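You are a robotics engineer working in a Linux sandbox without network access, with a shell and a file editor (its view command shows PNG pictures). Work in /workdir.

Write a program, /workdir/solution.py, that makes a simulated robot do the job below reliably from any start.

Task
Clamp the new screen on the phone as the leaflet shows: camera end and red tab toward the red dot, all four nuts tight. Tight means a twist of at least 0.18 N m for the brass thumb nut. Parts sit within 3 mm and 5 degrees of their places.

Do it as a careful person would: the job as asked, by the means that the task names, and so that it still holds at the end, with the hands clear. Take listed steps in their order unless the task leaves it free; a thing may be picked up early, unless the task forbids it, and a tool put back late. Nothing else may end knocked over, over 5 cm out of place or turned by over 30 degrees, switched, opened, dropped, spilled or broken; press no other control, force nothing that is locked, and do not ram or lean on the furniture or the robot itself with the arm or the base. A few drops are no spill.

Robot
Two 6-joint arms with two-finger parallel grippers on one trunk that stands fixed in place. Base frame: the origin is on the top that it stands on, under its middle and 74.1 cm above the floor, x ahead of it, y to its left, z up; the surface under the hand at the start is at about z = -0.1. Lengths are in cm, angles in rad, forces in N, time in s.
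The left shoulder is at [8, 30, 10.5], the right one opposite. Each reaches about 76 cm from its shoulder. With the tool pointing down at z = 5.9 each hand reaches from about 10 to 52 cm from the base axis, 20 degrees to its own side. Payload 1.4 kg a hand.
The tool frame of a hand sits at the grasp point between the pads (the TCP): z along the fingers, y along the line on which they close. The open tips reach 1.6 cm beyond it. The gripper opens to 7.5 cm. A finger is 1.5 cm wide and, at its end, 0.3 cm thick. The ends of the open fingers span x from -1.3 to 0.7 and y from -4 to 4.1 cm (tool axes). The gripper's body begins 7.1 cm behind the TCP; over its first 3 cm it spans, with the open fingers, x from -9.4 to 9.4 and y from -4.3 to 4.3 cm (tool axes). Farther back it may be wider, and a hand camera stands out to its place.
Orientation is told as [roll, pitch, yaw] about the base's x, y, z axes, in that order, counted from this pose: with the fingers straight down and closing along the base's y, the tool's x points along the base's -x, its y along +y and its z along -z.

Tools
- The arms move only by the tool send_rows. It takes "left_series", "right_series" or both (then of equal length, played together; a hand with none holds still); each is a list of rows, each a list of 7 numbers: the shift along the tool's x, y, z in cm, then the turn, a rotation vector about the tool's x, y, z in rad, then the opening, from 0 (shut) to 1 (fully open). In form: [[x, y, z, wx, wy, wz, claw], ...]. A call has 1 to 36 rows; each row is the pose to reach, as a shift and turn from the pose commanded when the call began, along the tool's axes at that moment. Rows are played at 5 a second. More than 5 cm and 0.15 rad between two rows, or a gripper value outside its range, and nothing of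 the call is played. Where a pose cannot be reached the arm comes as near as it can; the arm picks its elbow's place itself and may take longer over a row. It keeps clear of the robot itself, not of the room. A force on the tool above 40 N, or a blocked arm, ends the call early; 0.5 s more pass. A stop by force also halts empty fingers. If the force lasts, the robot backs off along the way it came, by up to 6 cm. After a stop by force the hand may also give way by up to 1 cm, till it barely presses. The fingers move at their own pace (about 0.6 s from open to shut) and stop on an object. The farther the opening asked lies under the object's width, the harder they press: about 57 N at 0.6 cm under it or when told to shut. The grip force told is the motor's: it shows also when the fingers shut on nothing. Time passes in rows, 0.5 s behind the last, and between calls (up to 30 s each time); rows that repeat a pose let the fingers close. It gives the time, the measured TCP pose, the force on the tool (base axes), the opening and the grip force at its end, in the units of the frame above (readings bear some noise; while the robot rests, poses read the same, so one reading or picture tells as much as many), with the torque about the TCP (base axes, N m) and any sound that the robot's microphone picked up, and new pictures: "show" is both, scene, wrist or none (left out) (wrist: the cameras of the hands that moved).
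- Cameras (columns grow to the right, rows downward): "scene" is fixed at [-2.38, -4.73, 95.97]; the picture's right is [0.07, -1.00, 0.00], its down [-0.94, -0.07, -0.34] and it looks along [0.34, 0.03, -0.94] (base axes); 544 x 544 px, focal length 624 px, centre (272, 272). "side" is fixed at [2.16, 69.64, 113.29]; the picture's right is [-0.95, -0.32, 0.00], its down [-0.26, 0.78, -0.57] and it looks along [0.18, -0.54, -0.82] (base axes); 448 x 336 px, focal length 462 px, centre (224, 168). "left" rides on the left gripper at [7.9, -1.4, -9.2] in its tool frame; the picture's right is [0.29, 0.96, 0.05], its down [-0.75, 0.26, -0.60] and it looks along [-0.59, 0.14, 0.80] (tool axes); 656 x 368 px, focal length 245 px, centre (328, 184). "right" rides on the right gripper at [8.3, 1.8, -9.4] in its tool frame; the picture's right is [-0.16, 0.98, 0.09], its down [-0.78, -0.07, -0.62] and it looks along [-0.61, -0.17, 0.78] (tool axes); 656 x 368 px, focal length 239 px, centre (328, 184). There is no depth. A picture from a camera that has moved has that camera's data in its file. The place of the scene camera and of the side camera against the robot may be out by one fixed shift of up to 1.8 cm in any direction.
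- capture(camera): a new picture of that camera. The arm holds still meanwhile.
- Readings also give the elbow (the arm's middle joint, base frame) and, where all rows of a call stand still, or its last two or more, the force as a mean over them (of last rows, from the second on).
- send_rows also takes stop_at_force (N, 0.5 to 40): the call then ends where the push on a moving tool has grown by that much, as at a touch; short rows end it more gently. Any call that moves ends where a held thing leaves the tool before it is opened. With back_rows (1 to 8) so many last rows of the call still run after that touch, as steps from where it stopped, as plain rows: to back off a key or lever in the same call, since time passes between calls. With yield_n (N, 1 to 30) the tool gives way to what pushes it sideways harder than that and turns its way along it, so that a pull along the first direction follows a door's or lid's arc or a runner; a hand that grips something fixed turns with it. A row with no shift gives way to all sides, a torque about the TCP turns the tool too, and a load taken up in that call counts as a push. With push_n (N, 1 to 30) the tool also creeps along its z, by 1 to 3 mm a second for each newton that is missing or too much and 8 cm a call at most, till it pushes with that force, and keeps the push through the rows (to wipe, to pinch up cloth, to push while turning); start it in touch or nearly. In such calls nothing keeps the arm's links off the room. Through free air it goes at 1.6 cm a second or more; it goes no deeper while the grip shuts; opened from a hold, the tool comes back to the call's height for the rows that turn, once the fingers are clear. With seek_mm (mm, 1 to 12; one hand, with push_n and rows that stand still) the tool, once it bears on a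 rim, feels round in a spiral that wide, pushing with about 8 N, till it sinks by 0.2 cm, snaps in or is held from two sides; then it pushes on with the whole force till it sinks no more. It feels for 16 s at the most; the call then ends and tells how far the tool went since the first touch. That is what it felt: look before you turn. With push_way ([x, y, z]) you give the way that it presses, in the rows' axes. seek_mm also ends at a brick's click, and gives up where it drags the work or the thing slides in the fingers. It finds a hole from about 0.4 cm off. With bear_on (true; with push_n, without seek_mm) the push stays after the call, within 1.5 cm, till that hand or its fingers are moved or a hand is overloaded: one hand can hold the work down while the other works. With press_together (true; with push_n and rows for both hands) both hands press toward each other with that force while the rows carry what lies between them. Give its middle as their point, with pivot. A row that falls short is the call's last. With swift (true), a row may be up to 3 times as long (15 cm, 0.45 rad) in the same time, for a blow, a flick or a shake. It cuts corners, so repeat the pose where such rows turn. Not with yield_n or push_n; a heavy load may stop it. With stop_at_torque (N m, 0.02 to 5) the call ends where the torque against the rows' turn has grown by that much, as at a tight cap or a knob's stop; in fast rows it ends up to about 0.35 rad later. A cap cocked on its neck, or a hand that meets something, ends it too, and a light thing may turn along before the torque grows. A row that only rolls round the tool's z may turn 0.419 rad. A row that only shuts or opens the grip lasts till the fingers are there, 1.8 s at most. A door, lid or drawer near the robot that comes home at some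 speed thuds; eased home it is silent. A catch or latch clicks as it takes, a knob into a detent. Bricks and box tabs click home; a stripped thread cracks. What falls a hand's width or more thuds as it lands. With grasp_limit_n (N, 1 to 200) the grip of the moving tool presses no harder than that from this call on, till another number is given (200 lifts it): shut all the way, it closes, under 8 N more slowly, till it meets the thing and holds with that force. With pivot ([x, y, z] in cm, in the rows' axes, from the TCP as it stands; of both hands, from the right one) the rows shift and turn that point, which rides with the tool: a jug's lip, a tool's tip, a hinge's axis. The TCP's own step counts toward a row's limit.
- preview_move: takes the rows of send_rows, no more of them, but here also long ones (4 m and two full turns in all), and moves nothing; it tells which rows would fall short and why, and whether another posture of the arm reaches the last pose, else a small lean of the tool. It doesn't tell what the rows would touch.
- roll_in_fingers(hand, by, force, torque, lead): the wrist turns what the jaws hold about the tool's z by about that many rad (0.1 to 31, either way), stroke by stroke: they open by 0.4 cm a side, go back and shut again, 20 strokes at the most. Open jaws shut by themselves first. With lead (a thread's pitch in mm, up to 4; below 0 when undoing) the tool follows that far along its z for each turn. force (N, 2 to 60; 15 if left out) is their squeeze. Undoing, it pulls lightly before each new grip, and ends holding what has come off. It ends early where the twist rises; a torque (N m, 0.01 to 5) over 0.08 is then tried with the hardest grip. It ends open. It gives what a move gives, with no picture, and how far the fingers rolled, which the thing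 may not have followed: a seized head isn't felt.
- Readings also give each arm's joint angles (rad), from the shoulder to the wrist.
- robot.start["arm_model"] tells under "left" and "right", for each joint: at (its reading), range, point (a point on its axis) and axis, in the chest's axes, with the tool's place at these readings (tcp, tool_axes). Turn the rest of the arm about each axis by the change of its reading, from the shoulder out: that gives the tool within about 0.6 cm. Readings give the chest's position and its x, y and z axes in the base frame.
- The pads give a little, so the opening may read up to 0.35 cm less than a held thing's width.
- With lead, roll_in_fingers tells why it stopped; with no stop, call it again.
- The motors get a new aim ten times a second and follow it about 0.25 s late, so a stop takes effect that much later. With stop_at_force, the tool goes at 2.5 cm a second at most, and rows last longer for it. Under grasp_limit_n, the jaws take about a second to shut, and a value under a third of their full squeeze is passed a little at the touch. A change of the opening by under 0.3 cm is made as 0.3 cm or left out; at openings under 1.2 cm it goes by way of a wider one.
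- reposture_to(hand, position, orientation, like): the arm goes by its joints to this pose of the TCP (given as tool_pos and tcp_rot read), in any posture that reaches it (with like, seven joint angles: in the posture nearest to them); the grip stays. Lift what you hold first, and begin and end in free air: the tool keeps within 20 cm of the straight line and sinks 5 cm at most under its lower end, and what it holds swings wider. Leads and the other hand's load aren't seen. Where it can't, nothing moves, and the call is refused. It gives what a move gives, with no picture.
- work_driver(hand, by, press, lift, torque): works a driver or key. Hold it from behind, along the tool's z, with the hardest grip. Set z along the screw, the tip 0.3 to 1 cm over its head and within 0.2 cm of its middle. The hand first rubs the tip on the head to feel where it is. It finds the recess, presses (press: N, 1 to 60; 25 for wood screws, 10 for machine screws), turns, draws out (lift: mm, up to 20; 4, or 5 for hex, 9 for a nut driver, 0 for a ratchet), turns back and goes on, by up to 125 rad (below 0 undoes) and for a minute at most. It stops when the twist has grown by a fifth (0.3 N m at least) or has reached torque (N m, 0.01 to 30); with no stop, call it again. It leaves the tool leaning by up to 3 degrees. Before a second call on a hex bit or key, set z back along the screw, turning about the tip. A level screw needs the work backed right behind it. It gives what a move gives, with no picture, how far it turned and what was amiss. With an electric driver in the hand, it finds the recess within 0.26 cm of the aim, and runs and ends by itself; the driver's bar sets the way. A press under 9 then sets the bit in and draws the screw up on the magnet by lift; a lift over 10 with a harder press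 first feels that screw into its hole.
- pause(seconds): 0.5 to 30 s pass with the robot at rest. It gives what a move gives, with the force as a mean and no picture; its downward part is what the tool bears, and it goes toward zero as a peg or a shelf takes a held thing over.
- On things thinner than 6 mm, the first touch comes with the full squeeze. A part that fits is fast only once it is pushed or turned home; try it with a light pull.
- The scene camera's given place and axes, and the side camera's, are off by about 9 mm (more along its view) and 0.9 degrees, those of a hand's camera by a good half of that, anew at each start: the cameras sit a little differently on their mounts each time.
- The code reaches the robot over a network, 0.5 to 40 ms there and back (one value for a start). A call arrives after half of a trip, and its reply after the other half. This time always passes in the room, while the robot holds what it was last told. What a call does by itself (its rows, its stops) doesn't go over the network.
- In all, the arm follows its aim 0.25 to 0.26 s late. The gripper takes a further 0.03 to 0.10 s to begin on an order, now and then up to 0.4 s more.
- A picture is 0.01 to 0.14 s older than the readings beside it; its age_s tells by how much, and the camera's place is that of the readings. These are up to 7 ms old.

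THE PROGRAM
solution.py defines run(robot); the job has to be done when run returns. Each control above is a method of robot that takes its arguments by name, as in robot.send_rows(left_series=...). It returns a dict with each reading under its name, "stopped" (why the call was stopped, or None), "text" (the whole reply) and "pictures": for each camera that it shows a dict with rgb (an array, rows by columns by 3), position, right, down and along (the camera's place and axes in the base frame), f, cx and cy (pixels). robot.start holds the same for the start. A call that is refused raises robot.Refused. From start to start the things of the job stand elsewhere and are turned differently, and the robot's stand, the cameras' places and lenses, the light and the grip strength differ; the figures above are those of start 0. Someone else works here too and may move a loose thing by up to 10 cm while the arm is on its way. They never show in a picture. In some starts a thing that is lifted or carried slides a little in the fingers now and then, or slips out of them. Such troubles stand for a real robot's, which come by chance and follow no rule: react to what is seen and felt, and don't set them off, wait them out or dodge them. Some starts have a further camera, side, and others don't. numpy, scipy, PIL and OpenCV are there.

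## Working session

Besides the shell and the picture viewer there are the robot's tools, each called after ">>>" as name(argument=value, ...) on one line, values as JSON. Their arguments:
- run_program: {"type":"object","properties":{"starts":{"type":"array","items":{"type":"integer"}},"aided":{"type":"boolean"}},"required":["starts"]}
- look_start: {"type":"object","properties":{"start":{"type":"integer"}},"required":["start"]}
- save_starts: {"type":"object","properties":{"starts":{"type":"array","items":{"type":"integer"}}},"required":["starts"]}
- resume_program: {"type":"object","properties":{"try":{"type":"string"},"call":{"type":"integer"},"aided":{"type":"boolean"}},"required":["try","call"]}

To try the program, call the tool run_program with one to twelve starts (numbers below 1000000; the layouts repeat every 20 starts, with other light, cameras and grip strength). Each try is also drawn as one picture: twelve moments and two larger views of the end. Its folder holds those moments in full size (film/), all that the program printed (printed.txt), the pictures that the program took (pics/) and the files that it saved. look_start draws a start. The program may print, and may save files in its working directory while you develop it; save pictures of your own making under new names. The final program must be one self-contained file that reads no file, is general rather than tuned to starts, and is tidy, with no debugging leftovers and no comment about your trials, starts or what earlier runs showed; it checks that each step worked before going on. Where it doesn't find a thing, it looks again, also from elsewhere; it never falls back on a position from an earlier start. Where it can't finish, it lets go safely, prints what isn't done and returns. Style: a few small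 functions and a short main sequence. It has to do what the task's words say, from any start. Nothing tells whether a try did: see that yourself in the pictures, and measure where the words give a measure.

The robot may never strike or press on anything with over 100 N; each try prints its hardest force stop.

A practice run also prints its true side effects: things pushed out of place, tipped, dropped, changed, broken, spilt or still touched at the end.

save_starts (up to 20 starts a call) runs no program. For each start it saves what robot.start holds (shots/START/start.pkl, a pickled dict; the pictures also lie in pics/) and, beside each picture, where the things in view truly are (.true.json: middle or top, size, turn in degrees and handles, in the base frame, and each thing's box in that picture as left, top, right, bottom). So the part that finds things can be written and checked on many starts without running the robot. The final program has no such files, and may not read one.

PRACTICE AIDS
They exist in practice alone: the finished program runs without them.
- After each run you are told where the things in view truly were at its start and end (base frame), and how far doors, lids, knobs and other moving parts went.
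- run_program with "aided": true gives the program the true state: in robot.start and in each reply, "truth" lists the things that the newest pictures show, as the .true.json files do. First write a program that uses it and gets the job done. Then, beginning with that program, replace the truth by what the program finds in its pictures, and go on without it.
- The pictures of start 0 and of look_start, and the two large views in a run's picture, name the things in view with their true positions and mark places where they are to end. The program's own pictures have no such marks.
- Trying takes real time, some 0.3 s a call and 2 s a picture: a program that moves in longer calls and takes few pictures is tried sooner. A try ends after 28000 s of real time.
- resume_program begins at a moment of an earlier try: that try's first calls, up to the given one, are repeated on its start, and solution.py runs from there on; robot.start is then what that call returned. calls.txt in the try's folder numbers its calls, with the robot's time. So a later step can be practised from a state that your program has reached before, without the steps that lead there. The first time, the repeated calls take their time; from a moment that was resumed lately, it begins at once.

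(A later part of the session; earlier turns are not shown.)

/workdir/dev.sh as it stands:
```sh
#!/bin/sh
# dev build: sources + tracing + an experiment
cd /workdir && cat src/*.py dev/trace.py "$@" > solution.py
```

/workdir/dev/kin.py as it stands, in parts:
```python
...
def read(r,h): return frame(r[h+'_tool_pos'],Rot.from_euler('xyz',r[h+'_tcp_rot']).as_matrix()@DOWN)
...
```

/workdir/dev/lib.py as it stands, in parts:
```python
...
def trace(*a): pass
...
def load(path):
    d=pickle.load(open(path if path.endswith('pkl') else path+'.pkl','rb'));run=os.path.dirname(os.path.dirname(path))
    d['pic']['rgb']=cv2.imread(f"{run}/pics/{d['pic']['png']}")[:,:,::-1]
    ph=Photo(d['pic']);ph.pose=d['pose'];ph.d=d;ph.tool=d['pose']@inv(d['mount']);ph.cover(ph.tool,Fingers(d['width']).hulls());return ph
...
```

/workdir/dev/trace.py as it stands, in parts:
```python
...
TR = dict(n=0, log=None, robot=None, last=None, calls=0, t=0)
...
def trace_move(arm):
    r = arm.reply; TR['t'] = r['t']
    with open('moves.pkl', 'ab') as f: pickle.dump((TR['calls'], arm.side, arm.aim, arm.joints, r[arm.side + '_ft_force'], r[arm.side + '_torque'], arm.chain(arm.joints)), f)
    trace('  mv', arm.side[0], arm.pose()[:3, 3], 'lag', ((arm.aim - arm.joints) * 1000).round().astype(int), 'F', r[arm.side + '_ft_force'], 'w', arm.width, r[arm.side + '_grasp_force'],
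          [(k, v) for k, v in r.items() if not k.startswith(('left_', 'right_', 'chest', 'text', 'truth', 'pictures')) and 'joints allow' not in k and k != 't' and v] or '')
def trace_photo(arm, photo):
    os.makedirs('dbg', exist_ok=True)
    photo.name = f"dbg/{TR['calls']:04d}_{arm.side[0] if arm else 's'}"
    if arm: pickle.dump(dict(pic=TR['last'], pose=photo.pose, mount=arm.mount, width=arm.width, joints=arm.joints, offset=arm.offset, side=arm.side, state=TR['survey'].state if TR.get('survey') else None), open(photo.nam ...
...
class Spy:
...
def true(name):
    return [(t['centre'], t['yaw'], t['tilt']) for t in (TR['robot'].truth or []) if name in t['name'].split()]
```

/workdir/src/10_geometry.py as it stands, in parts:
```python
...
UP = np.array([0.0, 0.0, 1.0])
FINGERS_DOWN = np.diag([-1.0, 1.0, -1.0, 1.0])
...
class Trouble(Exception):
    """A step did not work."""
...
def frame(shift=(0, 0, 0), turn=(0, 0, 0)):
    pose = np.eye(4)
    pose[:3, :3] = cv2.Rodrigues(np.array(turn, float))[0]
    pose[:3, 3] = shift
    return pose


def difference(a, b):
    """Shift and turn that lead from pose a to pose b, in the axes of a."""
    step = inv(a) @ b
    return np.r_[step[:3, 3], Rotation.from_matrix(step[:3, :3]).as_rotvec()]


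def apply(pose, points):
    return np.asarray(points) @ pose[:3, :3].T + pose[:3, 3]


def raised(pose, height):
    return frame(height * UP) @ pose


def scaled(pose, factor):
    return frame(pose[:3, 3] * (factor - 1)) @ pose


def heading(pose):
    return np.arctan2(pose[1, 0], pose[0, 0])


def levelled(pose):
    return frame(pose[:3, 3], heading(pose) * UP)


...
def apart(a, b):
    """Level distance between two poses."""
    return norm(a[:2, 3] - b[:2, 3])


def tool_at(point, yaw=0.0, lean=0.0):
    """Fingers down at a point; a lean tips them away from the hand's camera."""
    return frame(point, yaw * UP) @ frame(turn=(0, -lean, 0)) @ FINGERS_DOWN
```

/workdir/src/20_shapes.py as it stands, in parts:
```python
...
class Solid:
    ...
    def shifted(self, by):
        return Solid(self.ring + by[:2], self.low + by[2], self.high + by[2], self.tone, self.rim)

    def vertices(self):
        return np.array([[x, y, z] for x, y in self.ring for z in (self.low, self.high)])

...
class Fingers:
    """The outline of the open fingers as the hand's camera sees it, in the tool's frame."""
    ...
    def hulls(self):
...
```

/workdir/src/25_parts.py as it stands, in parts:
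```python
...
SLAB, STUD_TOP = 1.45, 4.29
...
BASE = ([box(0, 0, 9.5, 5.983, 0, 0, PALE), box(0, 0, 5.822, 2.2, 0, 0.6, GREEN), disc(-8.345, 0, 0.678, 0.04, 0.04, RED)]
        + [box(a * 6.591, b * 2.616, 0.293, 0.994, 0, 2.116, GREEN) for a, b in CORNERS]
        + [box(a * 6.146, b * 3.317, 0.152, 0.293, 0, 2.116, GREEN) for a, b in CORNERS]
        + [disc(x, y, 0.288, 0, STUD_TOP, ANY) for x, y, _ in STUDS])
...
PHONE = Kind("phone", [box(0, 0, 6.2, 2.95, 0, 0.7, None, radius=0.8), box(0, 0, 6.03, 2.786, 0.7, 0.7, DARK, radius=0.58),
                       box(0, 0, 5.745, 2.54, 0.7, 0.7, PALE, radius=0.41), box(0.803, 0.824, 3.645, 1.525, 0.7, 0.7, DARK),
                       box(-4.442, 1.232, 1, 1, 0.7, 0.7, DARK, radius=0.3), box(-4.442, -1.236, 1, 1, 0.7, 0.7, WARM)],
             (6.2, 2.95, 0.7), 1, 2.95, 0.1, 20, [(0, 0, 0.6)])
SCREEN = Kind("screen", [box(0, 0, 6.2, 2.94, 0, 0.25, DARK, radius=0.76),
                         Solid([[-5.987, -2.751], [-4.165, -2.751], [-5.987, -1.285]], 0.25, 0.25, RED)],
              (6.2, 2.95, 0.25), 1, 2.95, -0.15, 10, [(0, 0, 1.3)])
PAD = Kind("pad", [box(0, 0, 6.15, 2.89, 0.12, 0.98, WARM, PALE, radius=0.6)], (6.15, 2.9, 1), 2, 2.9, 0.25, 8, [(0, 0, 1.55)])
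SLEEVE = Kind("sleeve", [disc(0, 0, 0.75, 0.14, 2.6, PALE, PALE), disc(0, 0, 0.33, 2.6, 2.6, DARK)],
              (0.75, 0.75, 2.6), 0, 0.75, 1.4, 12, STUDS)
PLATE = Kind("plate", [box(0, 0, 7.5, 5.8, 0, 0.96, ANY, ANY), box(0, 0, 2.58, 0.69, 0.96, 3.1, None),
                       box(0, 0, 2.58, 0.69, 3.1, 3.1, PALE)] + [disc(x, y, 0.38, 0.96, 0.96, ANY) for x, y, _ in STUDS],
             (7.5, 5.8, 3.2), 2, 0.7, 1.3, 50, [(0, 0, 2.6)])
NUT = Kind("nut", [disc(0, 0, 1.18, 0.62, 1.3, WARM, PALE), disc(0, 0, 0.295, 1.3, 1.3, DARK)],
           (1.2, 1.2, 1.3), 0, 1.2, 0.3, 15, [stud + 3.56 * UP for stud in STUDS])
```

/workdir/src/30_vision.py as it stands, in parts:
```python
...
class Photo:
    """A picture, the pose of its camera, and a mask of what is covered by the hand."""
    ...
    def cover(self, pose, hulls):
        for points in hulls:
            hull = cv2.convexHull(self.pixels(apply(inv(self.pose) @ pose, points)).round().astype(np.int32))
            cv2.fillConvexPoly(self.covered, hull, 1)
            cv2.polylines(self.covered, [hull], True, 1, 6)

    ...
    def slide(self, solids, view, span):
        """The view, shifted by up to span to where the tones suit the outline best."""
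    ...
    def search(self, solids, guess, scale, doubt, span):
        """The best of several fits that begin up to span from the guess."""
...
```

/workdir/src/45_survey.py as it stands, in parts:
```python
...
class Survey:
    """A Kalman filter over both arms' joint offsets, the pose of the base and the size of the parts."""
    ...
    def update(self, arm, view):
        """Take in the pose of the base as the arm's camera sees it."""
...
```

```bash
cd /workdir && cat > src/40_arm.py <<'E'
# ---------------------------------------------------------------- one arm

class Arm:
    """An arm that is steered by its joints, so that their friction, play and zero errors can be made up for."""
    JOINTS = [0, 1, 3, 4, 5, 6]
    SLACK = np.array([0.008, 0.020, 0.012, 0.012, 0.011, 0.011])    # how far friction keeps a joint from its aim
    PLAY = np.array([0.0027, 0, 0, 0, 0, 0])                        # gear play that gravity does not take up

    def __init__(self, robot, side):
        self.robot, self.side = robot, side
        model, chest = robot.start["arm_model"][side], np.round(robot.start["chest position"], 1)
        self.zero, self.points, self.axes, limits = (np.array(model[key])[self.JOINTS]
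                                                     for key in ("at", "point", "axis", "range"))
        self.points += chest
        self.lowest, self.highest = limits[:, 0] + 0.025, limits[:, 1] - 0.025
        self.tool = frame(model["tcp"] + chest, Rotation.from_matrix(np.transpose(model["tool_axes"])).as_rotvec())
        self.offset = np.zeros(6)                       # true minus read joint angles
        self.leads = np.outer([-1, 1], self.SLACK)      # aim minus angle after a move down, and after a move up
        self.aim, self.claw = self.zero, 1.0
        self.note(robot.start)
        self.mount = inv(self.pose()) @ Photo(robot.start["pictures"][side]).pose

    def note(self, reply):
        self.reply, self.width = reply, reply[self.side + "_gripper_width"]
        turn = Rotation.from_euler("xyz", reply[self.side + "_tcp_rot"]).as_rotvec()
        joints = np.array(reply[self.side + "_joint angles"])[self.JOINTS]
        pose, rates = self.chain(joints)
        miss = difference(pose, frame(reply[self.side + "_tool_pos"], turn) @ FINGERS_DOWN)
        weighted = rates.T * np.square([0.055] * 3 + [1] * 3)       # blend the two noisy readings
        joints += np.linalg.solve(weighted @ rates + np.eye(6), weighted @ miss)
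        self.joints = joints - self.PLAY * np.tanh((self.aim - joints) / 0.002)

    def chain(self, joints):
        """The tool's pose and its Jacobian, in the tool's axes."""
        pose, lines = np.eye(4), []
        for axis, point, angle in zip(self.axes, self.points, joints - self.zero):
            lines.append((pose[:3, :3] @ axis, apply(pose, point)))
            step = frame(turn=axis * angle)
            step[:3, 3] = point - step[:3, :3] @ point
            pose = pose @ step
        pose = pose @ self.tool
        axes, points = np.swapaxes(lines, 0, 1)
        return pose, np.hstack([np.cross(axes, pose[:3, 3] - points) @ pose[:3, :3], axes @ pose[:3, :3]]).T

    def pose(self, joints=None):
        """Where the tool truly is at these readings, by default the latest."""
        return self.chain((self.joints if joints is None else joints) + self.offset)[0]

    def bearing(self, pose):
        return np.arctan2(*(pose[:2, 3] - self.points[0, :2])[::-1])

    def solve(self, target, margin=0.015, joints=None):
        """Readings that bring the tool to the target, and by how much its joints' ends make it miss."""
        if joints is None:
            twist = wrapped(heading(target @ FINGERS_DOWN) - self.bearing(target))
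            joints = np.r_[self.bearing(target) * self.axes[0, 2], self.zero[1:5], twist * self.axes[5, 2]]
        low = self.lowest + margin - np.minimum(self.offset, 0)
        high = self.highest - margin - np.maximum(self.offset, 0)
        weight = np.array([1, 1, 1, 5, 5, 5])
        for _ in range(25):
            joints = np.clip(joints, low, high)
            pose, rates = self.chain(joints + self.offset)
            miss, rates = difference(pose, target) * weight, rates * weight[:, None]
            step = np.linalg.lstsq(rates, miss, rcond=None)[0]
            free = ~((joints <= low) & (step < 0) | (joints >= high) & (step > 0))
            step = np.linalg.lstsq(rates * free, miss, rcond=None)[0]
            if abs(step).max() < 1e-4:
                break
            joints = joints + step * min(1, 0.5 / abs(step).max())
        return np.clip(joints, low, high), norm(miss)

    def spaced(self, aims):
        """The aims, with more put in where they lie further apart than a row may go."""
        rows = [self.aim]
        for aim in np.clip(aims, self.lowest, self.highest):
            step = difference(self.chain(rows[-1])[0], self.chain(aim)[0])
            rows += list(np.linspace(rows[-1], aim, int(max(norm(step[:3]) / 4.5, norm(step[3:]) / 0.14)) + 2)[1:])
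        return rows[1:]

    def send(self, aims, **options):
        """Play a list of joint aims."""
        aims = self.spaced(aims)
        for first in range(0, len(aims), 36):
            batch, origin = aims[first:first + 36], self.chain(self.aim)[0]
            rows = [[*difference(origin, self.chain(aim)[0]).tolist(), float(self.claw)] for aim in batch]
            reply = self.robot.send_rows(**{self.side + "_series": rows}, **options)
            self.aim = batch[-1]
            self.note(reply)
            trace_move(self)  #DEV
            if reply["stopped"] or "out of reach" in reply["text"]:
                self.aim = self.joints
                raise Trouble(f"the {self.side} arm was stopped ({reply['stopped'] or 'out of reach'})")

    def lead(self, step):
        """By how much the aim has to run ahead for the joints to make this step."""
        return np.where(step > 0, self.leads[1], self.leads[0])

    def line(self, start, target, pace):
        """Joint angles along a straight line from the joints `start` to a pose, `pace` cm to a row."""
        goal = self.solve(target)[0]
        a, b = self.pose(start), self.pose(goal)
        count = int(max(norm((b - a)[:3, 3]) / pace, norm(difference(a, b)[3:]) / 0.11, abs(goal - start).max() / 0.13)) + 1
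        path = []
        for share in np.arange(1, count) / count:
            between = start + share * (goal - start)
            pose = self.pose(between)
            pose[:3, 3] = a[:3, 3] + share * (b - a)[:3, 3]
            path.append(self.solve(pose, joints=between)[0])
        return path + [goal]

    def move(self, *targets, pace=3.0, **options):
        path = [self.joints]
        for target in targets:
            path += self.line(path[-1], target, pace)
        aims = [joints + self.lead(step) * np.minimum(abs(step) / 0.003, 0.8)
                for joints, step in zip(path[1:], np.diff(path, axis=0))]
        self.send(aims + aims[-1:], **options)

    def nudge(self, goal, rows=1, **options):
        """A short step to the joints `goal`; joints that are as good as there stay put."""
        start, step = self.joints, goal - self.joints
        going = abs(step) > 0.12 * self.SLACK
        lead = np.where(going, self.lead(step), np.clip(self.aim - start, *0.7 * self.leads))
        self.send([start + lead + step * going * min(1, k / rows) for k in range(1, rows + 2)], **options)

    def settle(self, target, within=0.05, tries=5):
        """Come to a pose in free air, and learn on the way what the friction takes."""
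        goal = self.solve(target)[0]
        for _ in range(tries):
            miss, start = difference(self.pose(), self.pose(goal)), self.joints
            trace("    settle", miss * [10, 10, 10, 1e3, 1e3, 1e3], (goal - self.joints) * 1e3)  #DEV
            if norm(miss * [1, 1, 0.4, 2, 2, 2]) < within:
                break
            self.nudge(goal, 1 + int(norm(miss[:3]) / 0.5 + norm(miss[3:]) / 0.08))
            went = np.outer([-1, 1], self.joints - start) > 0.002
            self.leads += 0.5 * went * (self.aim - self.joints - self.leads)

    def grip(self, width, force=None, rows=2):
        self.claw = min(1.0, width / 7.5)
        rest = self.joints + np.clip(self.aim - self.joints, *0.7 * self.leads)
        self.send([rest] * rows, **({"grasp_limit_n": force} if force else {}))

    def look(self):
        photo = Photo(self.robot.capture(camera=self.side)["pictures"][self.side])
        photo.pose = self.pose() @ self.mount
        photo.cover(self.pose(), Fingers(self.width).hulls())
        trace_photo(self, photo)  #DEV
        return photo

    def calibrate(self):
        """Find how the camera sits on the hand from the outline of the fingers."""
        photo = Photo(self.robot.capture(camera=self.side)["pictures"][self.side])
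        fit = photo.search([Fingers(self.width)], photo.pose @ inv(self.mount), 1, [0.5] * 3 + [0.007] * 3, 1.2)
        self.mount = inv(fit.pose) @ photo.pose


E
python3 - <<'E'
s=open('/workdir/src/10_geometry.py').read()
s=s.replace('''def levelled(''','''def wrapped(angle):
    return (angle + np.pi) % (2 * np.pi) - np.pi


def levelled(''')
open('/workdir/src/10_geometry.py','w').write(s)
E
cat > dev/kit.py <<'E'
MM=np.array([10,10,10,1e3,1e3,1e3])
class Kit:
    def __init__(k,robot):
        k.robot=robot=Spy(robot);k.arms=[Arm(robot,s) for s in('left','right')];k.T={}
        for t in robot.truth: k.T.setdefault(t['name'].split()[-1],[]).append(frame(t['centre'][:2]+[t['foot_top_z'][0]],np.radians(t['yaw'])*UP))
        k.sc=robot.start['truth'][0]['size'][0]/19
        k.sv=TR['survey']=Survey(k.arms,raised(k.T['base'][0],SLAB*k.sc),k.sc);trace('true',k.sv.state[12:],k.sc);k.built=list(BASE)
        for a in k.arms: a.home=a.pose()
    def see_base(k,arm,ph,first=False):
        sv=k.sv
        if first: f=ph.fit(k.built,sv.base,sv.scale,[2,2,2,.1,.1,.1],ph.slide(k.built,scaled(inv(ph.pose)@sv.base,1/sv.scale),3),(20,14,10,8,5,3,2,2))
        else: f=ph.fit(k.built,sv.base,sv.scale,[.5,.5,.5,.02,.02,.03],None,(10,8,5,3,2,2))
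        trace('base',f.share,f.count);view=inv(ph.pose)@f.pose;sv.update(arm,view);return arm.pose()@arm.mount@view
    def survey(k,arm):
        arm.calibrate();sv=k.sv
        for tw,back,h in ((0,4,11),(1.2,3,9),(-1.2,3,9)):
            arm.move(tool_at([*sv.base[:2,3],h],arm.bearing(sv.base)+tw)@frame([back,0,0]));k.see_base(arm,arm.look(),True)
        trace(sv.state[:12]*1000,sv.state[12:16],sv.scale)
    def travel(k,arm,P,z=9):
        a=arm.pose();arm.move(raised(a,max(0,z-a[2,3])),raised(P,max(0,z-P[2,3])),P)
    def doubt(k,kind,a=1,t=.02): return [a,a,a if kind.ways else .15,t,t,.1 if kind.ways else .001]
    def pick(k,arm,kind,P,S):
        s=k.sv.scale
        yaws=[0,np.pi] if kind.ways else [arm.bearing(P)-heading(P)]
        def tw(Q): q,m=arm.solve(raised(Q,4.5),.06);return abs(q[5])+30*m
        opts=[(tool_at([0,0,kind.tips*s+1.6],y),S@frame(turn=j*UP)) for y in yaws for j in (np.arange(kind.ways or 18)*2*np.pi/(kind.ways or 18))]
        G,S=min(opts,key=lambda o:max(tw(P@o[0])*(kind.ways>0),tw(o[1]@o[0])))
        arm.claw=min(1,(2*kind.half_grip*s+1.6)/7.5);top=(kind.size[2]-kind.tips)*s
        k.travel(arm,raised(P@G,top+3))
        for h,span in ((top+.7,2.5),(None,.6)):
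            f=arm.look().search(kind.solids,P,s,k.doubt(kind),span);trace(kind.name,f.share,f.count,difference(P,f.pose));P=f.pose if kind.ways else levelled(f.pose)
            if f.share<.4: raise Trouble('lost '+kind.name)
            if h: arm.move(raised(P@G,h),pace=1);arm.settle(raised(P@G,h),.1,3)
        arm.nudge(arm.solve(P@G)[0],4);trace('down',difference(arm.pose(),P@G))
        arm.grip(0,kind.force,6);H=inv(arm.pose())@P;trace('width',arm.width,2*kind.half_grip*k.sc)
        arm.move(raised(arm.pose(),3),pace=1)
        f=arm.look().fit(kind.solids,arm.pose()@H,s,k.doubt(kind,.5,.05 if kind.ways else .02));k.H=inv(arm.pose())@f.pose;trace('held',f.share,f.count,difference(H,k.H),difference(inv(G),k.H))
        return S
    def measure(k,arm,kind,L):
        s=k.sv.scale;ph=arm.look();f=ph.fit(kind.solids,arm.pose()@k.H,s,k.doubt(kind,.3,.03 if kind.ways else .01),None,(5,3,2,2));H=inv(arm.pose())@f.pose
        trace('held',f.share,f.count,difference(k.H,H)*MM);ph.cover(f.pose,[x.vertices()*s for x in kind.solids[:2]])
        S=k.see_base(arm,ph)@L;trace('off',difference(S,arm.pose()@H)*MM);return S,H
    def place(k,arm,kind,S,entry,end,release=True):
        s=k.sv.scale;L=inv(k.sv.base)@S
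        k.travel(arm,raised(S,entry*s+1.2)@inv(k.H),10.5)
        for h in (.6,.25,None):
            S,H=k.measure(arm,kind,L)
            if h: arm.settle(S@frame((entry*s+h)*UP)@inv(H),.05,4)
        for z in (entry*s-.4,end):
            arm.nudge(arm.solve(S@frame(z*UP)@inv(H))[0],4);trace('went',difference(S,arm.pose()@H)*MM)
        arm.look();k.tell(kind,S)
        if not release: return S,H
        arm.grip(2*kind.half_grip*s+1,None,3);arm.move(raised(arm.pose(),4),pace=1);arm.look();k.tell(kind,S)
        k.built+=[x.shifted(L[:3,3]/s) for x in kind.solids[:None if kind in(PLATE,NUT) else 1]]
    def tell(k,kind,S): trace('true',true('base'),sorted(true(kind.name),key=lambda t:norm(t[0]-S[:3,3]))[:1])
    def near(k,n): return sorted(k.T[n],key=lambda P:abs(norm(P[:2,3]-k.arms[1].points[0,:2])-30))
E
cat > dev/e6.py <<'E'
def run(robot):
    k=Kit(robot);L,R=k.arms;sv=k.sv
    k.survey(R);R.move(R.home);k.survey(L)
    try:
        for kind,entry in ((PHONE,1.52),(SCREEN,.82),(PAD,.57),(SLEEVE,4.29),(PLATE,1.69),(NUT,.73)):
            for i,(seat,P) in enumerate(zip(kind.seats,k.near(kind.name))):
                arm=L if kind.ways else R
                for a in k.arms:
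                    if a is not arm and apart(a.pose(),a.home)>3: k.travel(a,a.home)
                trace('=====',kind.name,arm.side)
                S=k.pick(arm,kind,P,sv.base@frame(np.array(seat)*sv.scale))
                if kind is SLEEVE and i==1:
                    s=sv.scale;LL=inv(sv.base)@S;k.travel(arm,raised(S,entry*s+1)@inv(k.H),10.5)
                    for d in ((0,0),(.1,0),(-.1,0),(0,.1),(0,-.1),(.2,0),(-.2,0),(0,.2),(0,-.2),(.3,0),(-.3,0),(0,.3),(0,-.3)):
                        S,H=k.measure(arm,kind,LL);Q=S@frame((entry*s+.25)*UP)@inv(H)@frame([*d,0])
                        arm.settle(Q,.04,6);a=difference(S@frame(entry*s*UP)@inv(H),arm.pose())*MM
                        arm.nudge(arm.solve(raised(Q,-.9))[0],5);trace('TEST',d,a[:3],difference(S@frame(entry*s*UP)@inv(H),arm.pose())[:3]*10)
                        arm.nudge(arm.solve(raised(arm.pose(),1.2))[0],4)
                r=k.place(arm,kind,S,entry,.6 if kind is SLEEVE else .2 if kind is NUT else -.1,kind is not NUT)
                if kind is NUT: 
                    pickle.dump(dict(state=sv.state,spread=sv.spread,arms=[(a.mount,a.aim,a.claw) for a in k.arms],r=r),open('state.pkl','wb'))
                    for j in range(3):
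                        rep=k.robot.roll_in_fingers(hand='right',by=(4,20,30)[j],force=15,torque=.3,lead=1.0);arm.note(rep);trace(rep['t'],rep['text'][-500:],difference(r[0],arm.pose()@r[1])*MM);arm.look();k.tell(kind,S)
                    return
    except Trouble as e: print(e)
E
./dev.sh dev/kit.py dev/e6.py
```

```text
(no output)
```

>>> run_program(starts=[4,16], aided=true)

```text
start 4: the program ran to its end; ended at 117 s after 96 calls; force stops 0; side effects: none; picture: runs/011_start4/film.png
truly, at the start (base frame, cm): press base middle [18.8, 11.7, 1.9], turned 155.0 degrees; screenless phone middle [26.7, 25.3, 1.0], turned 172.0 degrees; red-tabbed screen middle [27.3, 34.0, 0.8], turned 164.0 degrees; orange press pad middle [36.6, 28.0, -0.3], turned -92.0 degrees; press plate middle [40.6, 6.9, 0.7], turned -93.0 degrees; white stop sleeve middle [32.8, -0.5, 0.4], turned -89.0 degrees; white stop sleeve middle [15.4, -8.2, 0.4], turned 61.0 degrees; white stop sleeve middle [28.5, -9.2, 0.4], turned -157.0 degrees; white stop sleeve middle [22.3, -10.5, 0.4], turned 89.0 degrees; brass thumb nut middle [30.2, -16.6, -0.2], turned -91.0 degrees; brass thumb nut middle [38.5, -5.9, -0.2], turned 18.0 degrees; brass thumb nut middle [27.2, -4.9, -0.2], turned 44.0 degrees; brass thumb nut middle [33.8, -11.7, -0.2], turned 31.0 degrees; green button middle [35.7, 45.5, -0.3], turned -91.0 degrees; torch block middle [36.4, 50.6, 0.0], turned 144.0 degrees; corner guard middle [24.1, 47.4, 0.2], turned -92.0 degrees
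truly, at the end (base frame, cm): press base middle [18.8, 11.7, 1.9], turned 155.0 degrees; screenless phone middle [18.8, 11.7, 1.4], turned 155.0 degrees; red-tabbed screen middle [18.8, 11.8, 1.8], turned 155.0 degrees; orange press pad middle [18.7, 11.7, 2.4], turned -25.0 degrees; press plate middle [40.6, 6.9, 0.7], turned -93.0 degrees; white stop sleeve middle [32.8, -0.5, 0.4], turned -89.0 degrees; white stop sleeve middle [15.4, -8.2, 0.4], turned 61.0 degrees; white stop sleeve middle [25.4, -11.5, 0.4], turned -161.0 degrees; white stop sleeve middle [22.3, -10.5, 0.4], turned 89.0 degrees; brass thumb nut middle [30.2, -16.6, -0.2], turned -91.0 degrees; brass thumb nut middle [38.5, -5.9, -0.2], turned 18.0 degrees; brass thumb nut middle [27.2, -4.9, -0.2], turned 44.0 degrees; brass thumb nut middle [33.8, -11.7, -0.2], turned 31.0 degrees; green button middle [35.7, 45.5, -0.3], turned -91.0 degrees; torch block middle [36.4, 50.6, 0.0], turned 144.0 degrees; corner guard middle [24.1, 47.4, 0.2], turned -92.0 degrees
lost sleeve

start 16: the program ran to its end; ended at 341 s after 300 calls; force stops 0; side effects: sp plate is still touched; picture: runs/011_start16/film.png
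truly, at the start (base frame, cm): press base middle [27.0, 7.2, 2.1], turned -88.0 degrees; screenless phone middle [27.3, 22.1, 1.1], turned -175.0 degrees; red-tabbed screen middle [25.6, 32.6, 0.9], turned -148.0 degrees; orange press pad middle [38.0, 33.7, -0.3], turned -96.0 degrees; press plate middle [41.8, 9.6, 0.8], turned -90.0 degrees; white stop sleeve middle [13.9, 2.3, 0.5], turned 145.0 degrees; white stop sleeve middle [42.0, 23.4, 0.5], turned 2.0 degrees; white stop sleeve middle [27.8, -10.1, 0.5], turned -7.0 degrees; white stop sleeve middle [33.1, -8.4, 0.5], turned 109.0 degrees; brass thumb nut middle [35.7, -12.9, -0.1], turned 146.0 degrees; brass thumb nut middle [12.7, 15.5, -0.1], turned 106.0 degrees; brass thumb nut middle [27.6, -16.5, -0.1], turned -159.0 degrees; brass thumb nut middle [19.0, -20.5, -0.1], turned 87.0 degrees; green button middle [31.0, 47.3, -0.3], turned -44.0 degrees; charge gauge middle [25.3, 47.9, 0.7], turned -85.0 degrees; screen press leaflet middle [60.7, 8.5, 12.3], turned -85.0 degrees
truly, at the end (base frame, cm): press base middle [27.0, 7.2, 2.1], turned -88.0 degrees; screenless phone middle [26.9, 7.0, 2.3], turned -100.0 degrees; red-tabbed screen middle [27.1, 6.9, 2.7], turned -102.0 degrees; orange press pad middle [27.3, 7.3, 3.4], turned 88.0 degrees; press plate middle [41.8, 9.6, 0.8], turned -90.0 degrees; white stop sleeve middle [31.5, 12.3, 3.8], turned 51.0 degrees; white stop sleeve middle [42.0, 23.4, 0.5], turned 2.0 degrees; white stop sleeve middle [31.7, 2.4, 1.9], turned -24.0 degrees; white stop sleeve middle [16.6, 10.7, -0.1], turned -177.0 degrees; brass thumb nut middle [35.7, -12.9, -0.1], turned 146.0 degrees; brass thumb nut middle [12.7, 15.5, -0.1], turned 106.0 degrees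; brass thumb nut middle [27.6, -16.5, -0.1], turned -159.0 degrees; brass thumb nut middle [19.0, -20.5, -0.1], turned 87.0 degrees; green button middle [31.0, 47.3, -0.3], turned -44.0 degrees; screen press leaflet middle [60.7, 8.5, 12.3], turned -85.0 degrees; charge gauge middle [25.3, 47.9, 0.7], turned -85.0 degrees
the right arm was stopped (out of reach)
```

```bash
cd /workdir && grep -v "  mv \|survey miss" runs/011_start4/trace.txt | sed -n 9,200p | grep -v "settle" | cut -c1-150;  grep -v "  mv \|survey miss\|settle" runs/011_start16/trace.txt | sed -n '/== sleeve/,$p' | grep "TEST\|===\|went\|true\|width" | cut -c1-150; grep -B12 -m1 went runs/011_start16/trace.txt | cut -c1-150
```

```text
[15 28s] [ 11.12 -13.53  20.6   11.48  29.88  10.04 -27.08  25.31   8.66  68.71  -1.81  -2.08] [18.14 11.9   0.3   2.67] 0.927
[15 28s] ===== phone left
[17 34s] phone 0.97 371 [ 0.85 -0.07 -0.08 -0.01 -0.   -0.03]
[20 36s] phone 0.993 374 [ 0.03  0.08 -0.    0.   -0.   -0.  ]
[21 37s] down [ 0.1  -0.15  0.1   0.01  0.    0.  ]
[22 39s] width 5.47 5.496
[24 40s] held 0.992 348 [ 0.04 -0.15  0.03 -0.   -0.    0.  ] [ 0.2   0.01 -0.06  0.   -0.01 -0.  ]
[26 43s] held 0.992 348 [ 0.05  0.    0.08 -0.46 -0.87  0.24]
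[26 43s] base 0.822 287
[26 43s] off [-0.46 -1.58 24.3  -3.8  -7.45 -9.41]
[31 47s] held 0.992 348 [ 0.06  0.02  0.09  0.4  -0.88 -0.02]
[31 47s] base 0.798 273
[31 47s] off [-0.79  0.71 19.19  1.25  2.62 -2.29]
[36 51s] held 0.992 348 [ 0.07  0.01  0.09 -0.71 -0.66  0.34]
[36 51s] base 0.802 257
[36 51s] off [ 1.91 -0.32 16.57 -2.31 -1.99  4.02]
[37 53s] went [ 0.8   0.17 10.31 -3.87 -4.27  0.63]
[38 54s] went [ 1.05  0.08  1.38 -2.46 -3.76 -1.73]
[39 54s] true [([18.8, 11.7, 1.9], 155.0, 0)] [([18.8, 11.7, 1.4], 154.0, 0)]
[42 57s] true [([18.8, 11.7, 1.9], 155.0, 0)] [([18.8, 11.7, 1.4], 154.0, 0)]
[42 57s] ===== screen left
[44 60s] screen 0.737 127 [ 0.66  0.1  -0.11 -0.   -0.   -0.02]
[47 62s] screen 0.782 129 [-0.    0.06 -0.    0.   -0.    0.  ]
[48 64s] down [ 0.12 -0.07  0.1   0.    0.    0.  ]
[49 66s] width 5.43 5.496
[51 67s] held 0.919 102 [-0.01 -0.11  0.01 -0.01 -0.    0.  ] [ 0.15 -0.01 -0.09 -0.01 -0.01 -0.  ]
[53 70s] held 0.772 91 [ 0.62  0.07  0.19  3.33  4.92 -1.22]
[53 70s] base 0.756 260
[53 70s] off [  0.09  -1.39  21.99  -0.69   1.32 -13.92]
[58 74s] held 0.746 91 [-0.59 -0.09 -0.22  1.29 -4.39  2.77]
[58 74s] base 0.773 264
[58 74s] off [-1.61  0.22 12.89 -2.87 -6.    1.64]
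[61 76s] held 0.841 96 [ 0.9   0.08  0.16 -1.07 11.39 -2.5 ]
[61 76s] base 0.807 258
[61 76s] off [ 1.26  0.19  9.47 -2.55 17.67 -4.2 ]
[62 78s] went [ 0.77 -0.15  3.22 -4.24  1.98 -4.4 ]
[63 79s] went [ 1.15 -0.43  0.98 -3.36 -1.88 -3.9 ]
[64 79s] true [([18.8, 11.7, 1.9], 155.0, 0)] [([18.8, 11.7, 2.0], 155.0, 1)]
[67 82s] true [([18.8, 11.7, 1.9], 155.0, 0)] [([18.8, 11.7, 1.8], 155.0, 0)]
[67 82s] ===== pad left
[69 86s] pad 0.984 154 [ 0.02 -0.56 -0.02  0.01  0.01 -0.02]
[73 90s] pad 0.984 154 [ 0.07 -0.02  0.   -0.    0.   -0.  ]
[74 91s] down [-0.03  0.08  0.01 -0.   -0.    0.  ]
[75 93s] width 5.21 5.403
[77 94s] held 0.925 110 [ 0.02 -0.12  0.47 -0.    0.    0.  ] [ 0.05 -0.01  0.47 -0.   -0.   -0.  ]
[79 99s] held 0.733 88 [-0.18 -0.12  0.14  1.4   0.42  0.73]
[79 99s] base 0.783 290
[79 99s] off [-0.49  3.36 16.27 13.05  5.38 -6.9 ]
[83 102s] held 0.731 93 [ 0.    0.06 -0.19 -2.3  -3.15 -1.14]
[83 102s] base 0.801 266
[83 102s] off [ 0.19  0.59  9.74 -3.71 -1.1  -1.54]
[87 105s] held 0.752 94 [-0.03  0.07 -0.12 -0.82 -2.62  0.13]
[87 105s] base 0.795 267
[87 105s] off [-0.33 -0.99  8.4  -1.26 -0.09  3.14]
[88 107s] went [-1.37 -0.21  2.77 -0.58  1.33 -1.14]
[89 109s] went [-1.31 -0.18  2.72 -0.5   1.29 -1.08]
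[90 109s] true [([18.8, 11.7, 1.9], 155.0, 0)] [([18.7, 11.7, 2.7], -25.0, 0)]
[93 111s] true [([18.8, 11.7, 1.9], 155.0, 0)] [([18.7, 11.7, 2.4], -25.0, 0)]
[94 114s] ===== sleeve right
[96 118s] sleeve 0.023 9 [ 1.54 -1.85 -0.01  0.    0.   -0.  ]
[100 126s] ===== sleeve right
[106 134s] width 1.43 1.484
[118 145s] went [-0.23 -0.42 38.77 -4.14  1.99 -0.1 ]
[119 146s] went [-1.08 -1.   14.46  4.38  1.35 -1.22]
[120 146s] true [([27.0, 7.2, 2.1], -88.0, 0)] [([31.8, 2.4, 3.3], -28.0, 1)]
[123 149s] true [([27.0, 7.2, 2.1], -88.0, 0)] [([31.7, 2.4, 1.9], -24.0, 0)]
[123 149s] ===== sleeve right
[130 158s] width 1.33 1.484
[141 174s] TEST (0, 0) [ 0.56 -0.24 -1.84] [0.44 0.23 4.78]
[150 184s] TEST (0.1, 0) [ 0.36 -0.21  2.1 ] [0.41 0.65 5.22]
[159 193s] TEST (-0.1, 0) [-0.31 -0.93 -1.28] [ 0.35 -0.22  7.51]
[168 202s] TEST (0, 0.1) [ 0.69  0.55 -0.16] [0.39 0.89 7.14]
[177 211s] TEST (0, -0.1) [-0.01 -2.22 -0.93] [ 0.02 -1.21  5.56]
[186 220s] TEST (0.2, 0) [ 1.25  0.73 -3.33] [ 1.16 -0.46  8.51]
[195 230s] TEST (-0.2, 0) [-1.53  0.44 -3.81] [-1.34 -0.17  0.16]
[204 239s] TEST (0, 0.2) [-0.72  0.75 -1.33] [-0.64  1.22 -0.13]
[213 249s] TEST (0, -0.2) [-0.6  -3.37 -1.31] [-0.52 -3.11  0.1 ]
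[222 258s] TEST (0.3, 0) [ 2.6  -0.84 -0.24] [ 2.77 -0.79  0.35]
[231 268s] TEST (-0.3, 0) [-1.79  2.64 -4.33] [-1.73  2.28  0.61]
[240 277s] TEST (0, 0.3) [ 0.12  3.17 -1.02] [0.01 3.6  0.39]
[249 287s] TEST (0, -0.3) [ 0.69 -2.56 -1.78] [ 0.5  -3.31  0.76]
[263 299s] went [  1.17   3.44  43.87  19.74 -14.83   0.71]
[264 301s] went [  0.59   2.94  41.4   42.27 -32.21   2.14]
[265 301s] true [([27.0, 7.2, 2.1], -88.0, 0)] [([31.5, 12.5, 6.3], 12.0, 3)]
[268 304s] true [([27.0, 7.2, 2.1], -88.0, 0)] [([31.5, 12.3, 4.2], 9.0, 5)]
[268 304s] ===== sleeve right
[277 316s] width 1.33 1.484
[292 332s] went [-1.44 -2.56 45.5   3.82 -3.43 -5.56]
[293 333s] went [ -1.33  -2.14  42.21   8.33 -33.9   -4.19]
[294 333s] true [([27.0, 7.2, 2.1], -88.0, 0)] [([22.5, 11.7, 6.2], 50.0, 1)]
[297 336s] true [([27.0, 7.2, 2.1], -88.0, 0)] [([16.6, 10.7, -0.1], -177.0, 90)]
[297 336s] ===== sleeve right
[31 48s]   mv l [27.1   7.51  4.79] lag [ -9 -13  15 -21 -24  -9] F [2.4, -2.0, 1.0] w 5.8 16.6 
[31 48s]     settle [ 1.87  0.31  0.53 -9.87  9.85 -3.22] [ -0.53   7.02  -3.54   1.3  -13.16   1.95]
[32 49s]   mv l [27.06  7.41  4.64] lag [ -7  20 -14 -15 -26  10] F [-3.9, 1.7, -0.1] w 5.8 16.2 
[32 49s]     settle [ 1.08  0.16 -1.09 -2.41  8.16  2.51] [-1.81 -0.49 -2.21  1.59 -8.42 -4.13]
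[33 50s]   mv l [26.98  7.4   4.67] lag [ -9  14 -15  12 -24 -11] F [-3.4, 0.9, -2.2] w 5.8 15.9 
[33 50s]     settle [ 0.78 -0.64 -0.9   1.77  3.53  1.16] [-0.43 -0.26 -2.83 -0.01 -2.42 -1.09]
[34 51s]   mv l [26.94  7.39  4.66] lag [ -6  13 -15   7 -25  -9] F [-3.2, 1.3, -0.8] w 5.8 16.1 
[35 51s] held 0.986 341 [ -0.62   0.02  -0.44   5.46 115.8   -4.51]
[35 51s] base 0.958 168
[35 51s] survey miss [ 0.37 -0.74 -0.77  1.54  2.1  -1.76]
[35 51s] off [  -0.54   -0.98   16.76  -55.82  -23.39 -203.44]
[36 53s]   mv l [27.01  7.3   4.25] lag [-11 -17  21 -26 -22  -8] F [2.5, -3.9, 1.7] w 5.8 16.6 
[36 53s] went [   0.88   -0.94   12.25  -53.05  -72.42 -186.01]
```

```bash
cd /workdir && cat > dev/e7.py <<'E'
def run(robot):
    k=Kit(robot);L,R=k.arms;sv=k.sv;rng=np.random.default_rng(1);arm=R;k.survey(arm);log=[];rep=[]
    for tw in (.1,1.2):
        arm.move(tool_at([*sv.base[:2,3],10],arm.bearing(sv.base)+tw)@frame([3,0,0]));q=arm.joints
        for i in range(16):
            a=q+rng.choice([-1,1],6)*arm.SLACK*1.8;arm.send([a]*2)
            if i%2: arm.send([arm.joints+rng.uniform(-.7,.7,6)*arm.SLACK]*2)
            ph=arm.look();f=ph.fit(BASE,sv.base,sv.scale,[.5,.5,.5,.05,.05,.05],None,(10,8,5,3,2,2))
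            log.append((tw,i,np.sign(a-q),arm.aim,arm.joints,arm.chain(arm.joints+arm.offset),difference(arm.pose(),sv.base@inv(f.pose)@arm.pose()),f.share))
    for amp,rows,hold in ((.008,1,1),(.015,1,1),(.015,3,1),(.03,2,1)):
        for i in range(8):
            g=q+rng.normal(0,.003,6);w=np.array([1,1,1,-1,1,1])
            arm.send([g-w*(arm.SLACK+amp)]*2+[g+w*(arm.SLACK-amp*(1-(j+1)/rows)) for j in range(rows)]+[g+w*arm.SLACK]*hold);rep.append((amp,rows,arm.joints-g))
    pickle.dump((log,rep),open('log.pkl','wb'))
E
./dev.sh dev/kit.py dev/e7.py
cat > dev/t18.py <<'E'
from lib import *
np.set_printoptions(precision=2)
for run in sys.argv[1:]:
    log,rep=pickle.load(open(f'../runs/{run}/log.pkl','rb'));print(run)
    for i in range(0,len(rep),8): x=np.array([r[2] for r in rep[i:i+8]])*1e3;print(rep[i][:2],x.mean(0),x.std(0))
    W=np.array([30,30,30,600,600,600])
    for tw in (.1,1.2):
      Ls=[l for l in log if l[0]==tw]
      for name,feat in (('none',lambda l:0*l[2]),('way',lambda l:l[2]),('tanh',lambda l:np.tanh((l[3]-l[4])/.003)),('lin',lambda l:(l[3]-l[4])/Arm.SLACK)):
        A=np.vstack([np.c_[np.eye(6),l[5][1]*feat(l)]*W[:,None] for l in Ls]);b=np.concatenate([l[6]*W for l in Ls])
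        x=np.linalg.lstsq(A,b,rcond=None)[0];r=(b-A@x).reshape(-1,6)/W*[10,10,10,1e3,1e3,1e3];print(tw,name,x[6:]*1e3,'res',r[::2].std(0),r[1::2].std(0))
E
```

```text
(no output)
```

>>> run_program(starts=[13,34], aided=true)

```text
start 13: the program ran to its end; ended at 110 s after 121 calls; force stops 0; side effects: none; picture: runs/012_start13/film.png
truly, at the start (base frame, cm): press base middle [19.8, -4.0, 2.0], turned -174.0 degrees; screenless phone middle [19.0, 22.7, 1.1], turned -162.0 degrees; red-tabbed screen middle [20.9, 31.5, 0.9], turned -173.0 degrees; orange press pad middle [31.1, 26.5, -0.3], turned -91.0 degrees; press plate middle [37.2, 9.6, 0.8], turned -87.0 degrees; white stop sleeve middle [33.8, -22.6, 0.5], turned 49.0 degrees; white stop sleeve middle [40.2, -16.7, 0.5], turned 117.0 degrees; white stop sleeve middle [20.5, -26.1, 0.5], turned -65.0 degrees; white stop sleeve middle [40.0, -10.9, 0.5], turned -45.0 degrees; brass thumb nut middle [11.5, -19.3, -0.1], turned 36.0 degrees; brass thumb nut middle [24.1, -20.3, -0.1], turned -178.0 degrees; brass thumb nut middle [32.9, -12.3, -0.1], turned -55.0 degrees; brass thumb nut middle [16.6, -25.5, -0.1], turned 170.0 degrees; green button middle [32.4, 52.8, -0.3], turned -32.0 degrees; screen press leaflet middle [54.8, 5.4, 11.8], turned -86.0 degrees; lamp lens middle [39.7, 61.5, -0.2], turned -85.0 degrees
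truly, at the end (base frame, cm): press base middle [19.8, -4.0, 2.0], turned -174.0 degrees; screenless phone middle [19.0, 22.7, 1.1], turned -162.0 degrees; red-tabbed screen middle [20.9, 31.5, 0.9], turned -173.0 degrees; orange press pad middle [31.1, 26.5, -0.3], turned -91.0 degrees; press plate middle [37.2, 9.6, 0.8], turned -87.0 degrees; white stop sleeve middle [33.8, -22.6, 0.5], turned 49.0 degrees; white stop sleeve middle [40.2, -16.7, 0.5], turned 117.0 degrees; white stop sleeve middle [20.5, -26.1, 0.5], turned -65.0 degrees; white stop sleeve middle [40.0, -10.9, 0.5], turned -45.0 degrees; brass thumb nut middle [11.5, -19.3, -0.1], turned 36.0 degrees; brass thumb nut middle [24.1, -20.3, -0.1], turned -178.0 degrees; brass thumb nut middle [32.9, -12.3, -0.1], turned -55.0 degrees; brass thumb nut middle [16.6, -25.5, -0.1], turned 170.0 degrees; green button middle [32.4, 52.8, -0.3], turned -32.0 degrees; screen press leaflet middle [54.8, 5.4, 11.8], turned -86.0 degrees; blue port block middle [30.6, 57.8, 0.1], turned -126.0 degrees

start 34: the program ran to its end; ended at 112 s after 121 calls; force stops 0; side effects: none; picture: runs/012_start34/film.png
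truly, at the start (base frame, cm): press base middle [22.4, -0.8, 2.1], turned 12.0 degrees; screenless phone middle [31.5, 23.1, 1.1], turned -166.0 degrees; red-tabbed screen middle [26.8, 33.9, 0.9], turned -179.0 degrees; orange press pad middle [47.1, 25.8, -0.2], turned -91.0 degrees; press plate middle [47.4, 3.6, 0.8], turned -177.0 degrees; white stop sleeve middle [46.4, -8.9, 0.5], turned -41.0 degrees; white stop sleeve middle [52.1, -10.8, 0.5], turned -121.0 degrees; white stop sleeve middle [22.5, -11.1, 0.5], turned 52.0 degrees; white stop sleeve middle [38.9, -20.5, 0.5], turned -67.0 degrees; brass thumb nut middle [23.8, -21.7, -0.1], turned -82.0 degrees; brass thumb nut middle [31.7, 8.9, -0.1], turned 70.0 degrees; brass thumb nut middle [29.0, -16.1, -0.1], turned 125.0 degrees; brass thumb nut middle [35.7, -13.2, -0.1], turned 42.0 degrees; green button middle [35.6, 45.7, -0.2], turned -92.0 degrees; charge gauge middle [29.0, 49.6, 0.6], turned -84.0 degrees; torch block middle [34.7, 53.3, 0.1], turned 133.0 degrees
truly, at the end (base frame, cm): press base middle [22.4, -0.8, 2.1], turned 12.0 degrees; screenless phone middle [31.5, 23.1, 1.1], turned -166.0 degrees; red-tabbed screen middle [26.8, 33.9, 0.9], turned -179.0 degrees; orange press pad middle [47.1, 25.8, -0.2], turned -91.0 degrees; press plate middle [47.4, 3.6, 0.8], turned -177.0 degrees; white stop sleeve middle [46.4, -8.9, 0.5], turned -41.0 degrees; white stop sleeve middle [52.1, -10.8, 0.5], turned -121.0 degrees; white stop sleeve middle [22.5, -11.1, 0.5], turned 52.0 degrees; white stop sleeve middle [38.9, -20.5, 0.5], turned -67.0 degrees; brass thumb nut middle [23.8, -21.7, -0.1], turned -82.0 degrees; brass thumb nut middle [31.7, 8.9, -0.1], turned 70.0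 degrees; brass thumb nut middle [29.0, -16.1, -0.1], turned 125.0 degrees; brass thumb nut middle [35.7, -13.2, -0.1], turned 42.0 degrees; green button middle [35.6, 45.7, -0.2], turned -92.0 degrees; charge gauge middle [29.0, 49.6, 0.6], turned -84.0 degrees; torch block middle [34.7, 53.3, 0.1], turned 133.0 degrees
```

```bash
cd /workdir/dev && python3 t18.py 012_start13 012_start34
```

```text
012_start13
(0.008, 1) [-3.27  1.11  1.    1.31  0.54 -1.84] [3.44 4.46 5.53 2.89 2.62 3.45]
(0.015, 1) [ 1.24  2.62 -0.57  2.72 -4.26  3.33] [3.5  3.53 3.   1.57 1.72 3.15]
(0.015, 3) [-5.04  4.89 -1.91 -0.96 -4.81  0.5 ] [2.28 3.66 4.03 2.28 2.18 3.52]
(0.03, 2) [-4.22  4.8   2.9  -1.75 -4.76 -2.18] [3.04 3.85 5.57 3.8  2.36 3.54]
0.1 none [0. 0. 0. 0. 0. 0.] res [0.49 0.51 0.31 2.63 2.94 0.92] [0.42 0.51 0.15 0.73 2.18 2.64]
0.1 way [ 0.24 -1.01 -0.55 -1.75 -1.53 -0.71] res [0.27 0.27 0.1  1.14 1.63 0.42] [0.37 0.58 0.39 1.03 1.07 2.41]
0.1 tanh [ 0.59 -1.29 -0.45 -1.9  -1.91 -1.08] res [0.27 0.26 0.1  0.87 1.55 0.69] [0.29 0.52 0.18 0.97 1.73 2.23]
0.1 lin [ 0.19 -1.98 -0.65 -2.28 -1.74 -1.17] res [0.27 0.16 0.18 0.97 1.19 0.46] [0.29 0.49 0.12 0.47 1.72 2.44]
1.2 none [0. 0. 0. 0. 0. 0.] res [0.44 0.46 0.36 1.95 1.5  1.48] [0.45 0.43 0.16 1.78 0.95 1.27]
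1.2 way [ 0.43 -0.53 -0.35 -1.26 -1.52 -0.71] res [0.34 0.3  0.19 1.03 0.47 1.13] [0.32 0.34 0.08 1.36 1.06 1.45]
1.2 tanh [ 0.12 -0.74 -0.31 -1.28 -1.53 -1.37] res [0.28 0.33 0.16 1.03 0.46 0.38] [0.5  0.35 0.14 1.53 1.24 1.03]
1.2 lin [ 0.05 -1.18 -0.43 -2.1  -1.5  -1.74] res [0.25 0.29 0.11 0.96 0.59 0.32] [0.46 0.36 0.1  1.59 0.99 1.08]
012_start34
(0.008, 1) [-2.44  4.51  0.8  -0.42 -1.94 -0.93] [2.05 1.47 2.75 3.64 1.55 2.05]
(0.015, 1) [-2.1  -3.64  0.45  0.56 -2.33 -1.52] [1.88 4.24 5.99 4.93 0.86 1.95]
(0.015, 3) [-1.42  1.75 -1.76 -1.53 -1.48 -0.55] [1.37 2.25 2.08 1.88 1.58 2.62]
(0.03, 2) [-1.78  3.93 -4.51  1.79 -2.8  -2.35] [2.85 3.97 5.94 4.57 1.35 3.86]
0.1 none [0. 0. 0. 0. 0. 0.] res [0.45 0.36 0.46 2.02 2.56 1.31] [0.52 0.6  0.13 0.84 1.45 2.47]
0.1 way [-0.17 -0.85 -0.49 -1.36 -1.19 -0.75] res [0.26 0.19 0.23 0.94 1.64 0.87] [0.43 0.59 0.34 1.48 0.75 2.26]
0.1 tanh [ 0.55 -1.05 -0.72 -1.63 -1.51 -1.07] res [0.26 0.24 0.19 0.75 1.45 0.72] [0.28 0.56 0.18 0.98 0.99 2.06]
0.1 lin [ 0.57 -1.57 -0.79 -2.17 -1.72 -1.05] res [0.3  0.22 0.18 0.65 1.23 0.7 ] [0.32 0.55 0.1  0.79 0.78 2.2 ]
1.2 none [0. 0. 0. 0. 0. 0.] res [0.5  0.44 0.52 2.56 1.63 1.82] [0.5  0.27 0.23 1.47 0.52 1.03]
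1.2 way [-0.28 -0.98 -0.26 -1.17 -0.93 -0.47] res [0.38 0.34 0.22 1.31 0.95 1.49] [0.47 0.3  0.22 1.31 0.8  1.24]
1.2 tanh [ 0.85 -1.04 -0.58 -1.62 -1.46 -1.29] res [0.5  0.24 0.19 0.94 0.63 1.23] [0.29 0.24 0.14 1.28 1.13 0.77]
1.2 lin [ 0.22 -1.52 -0.61 -1.71 -1.67 -1.34] res [0.46 0.32 0.2  0.93 0.81 1.38] [0.43 0.23 0.12 1.21 0.71 0.95]
```

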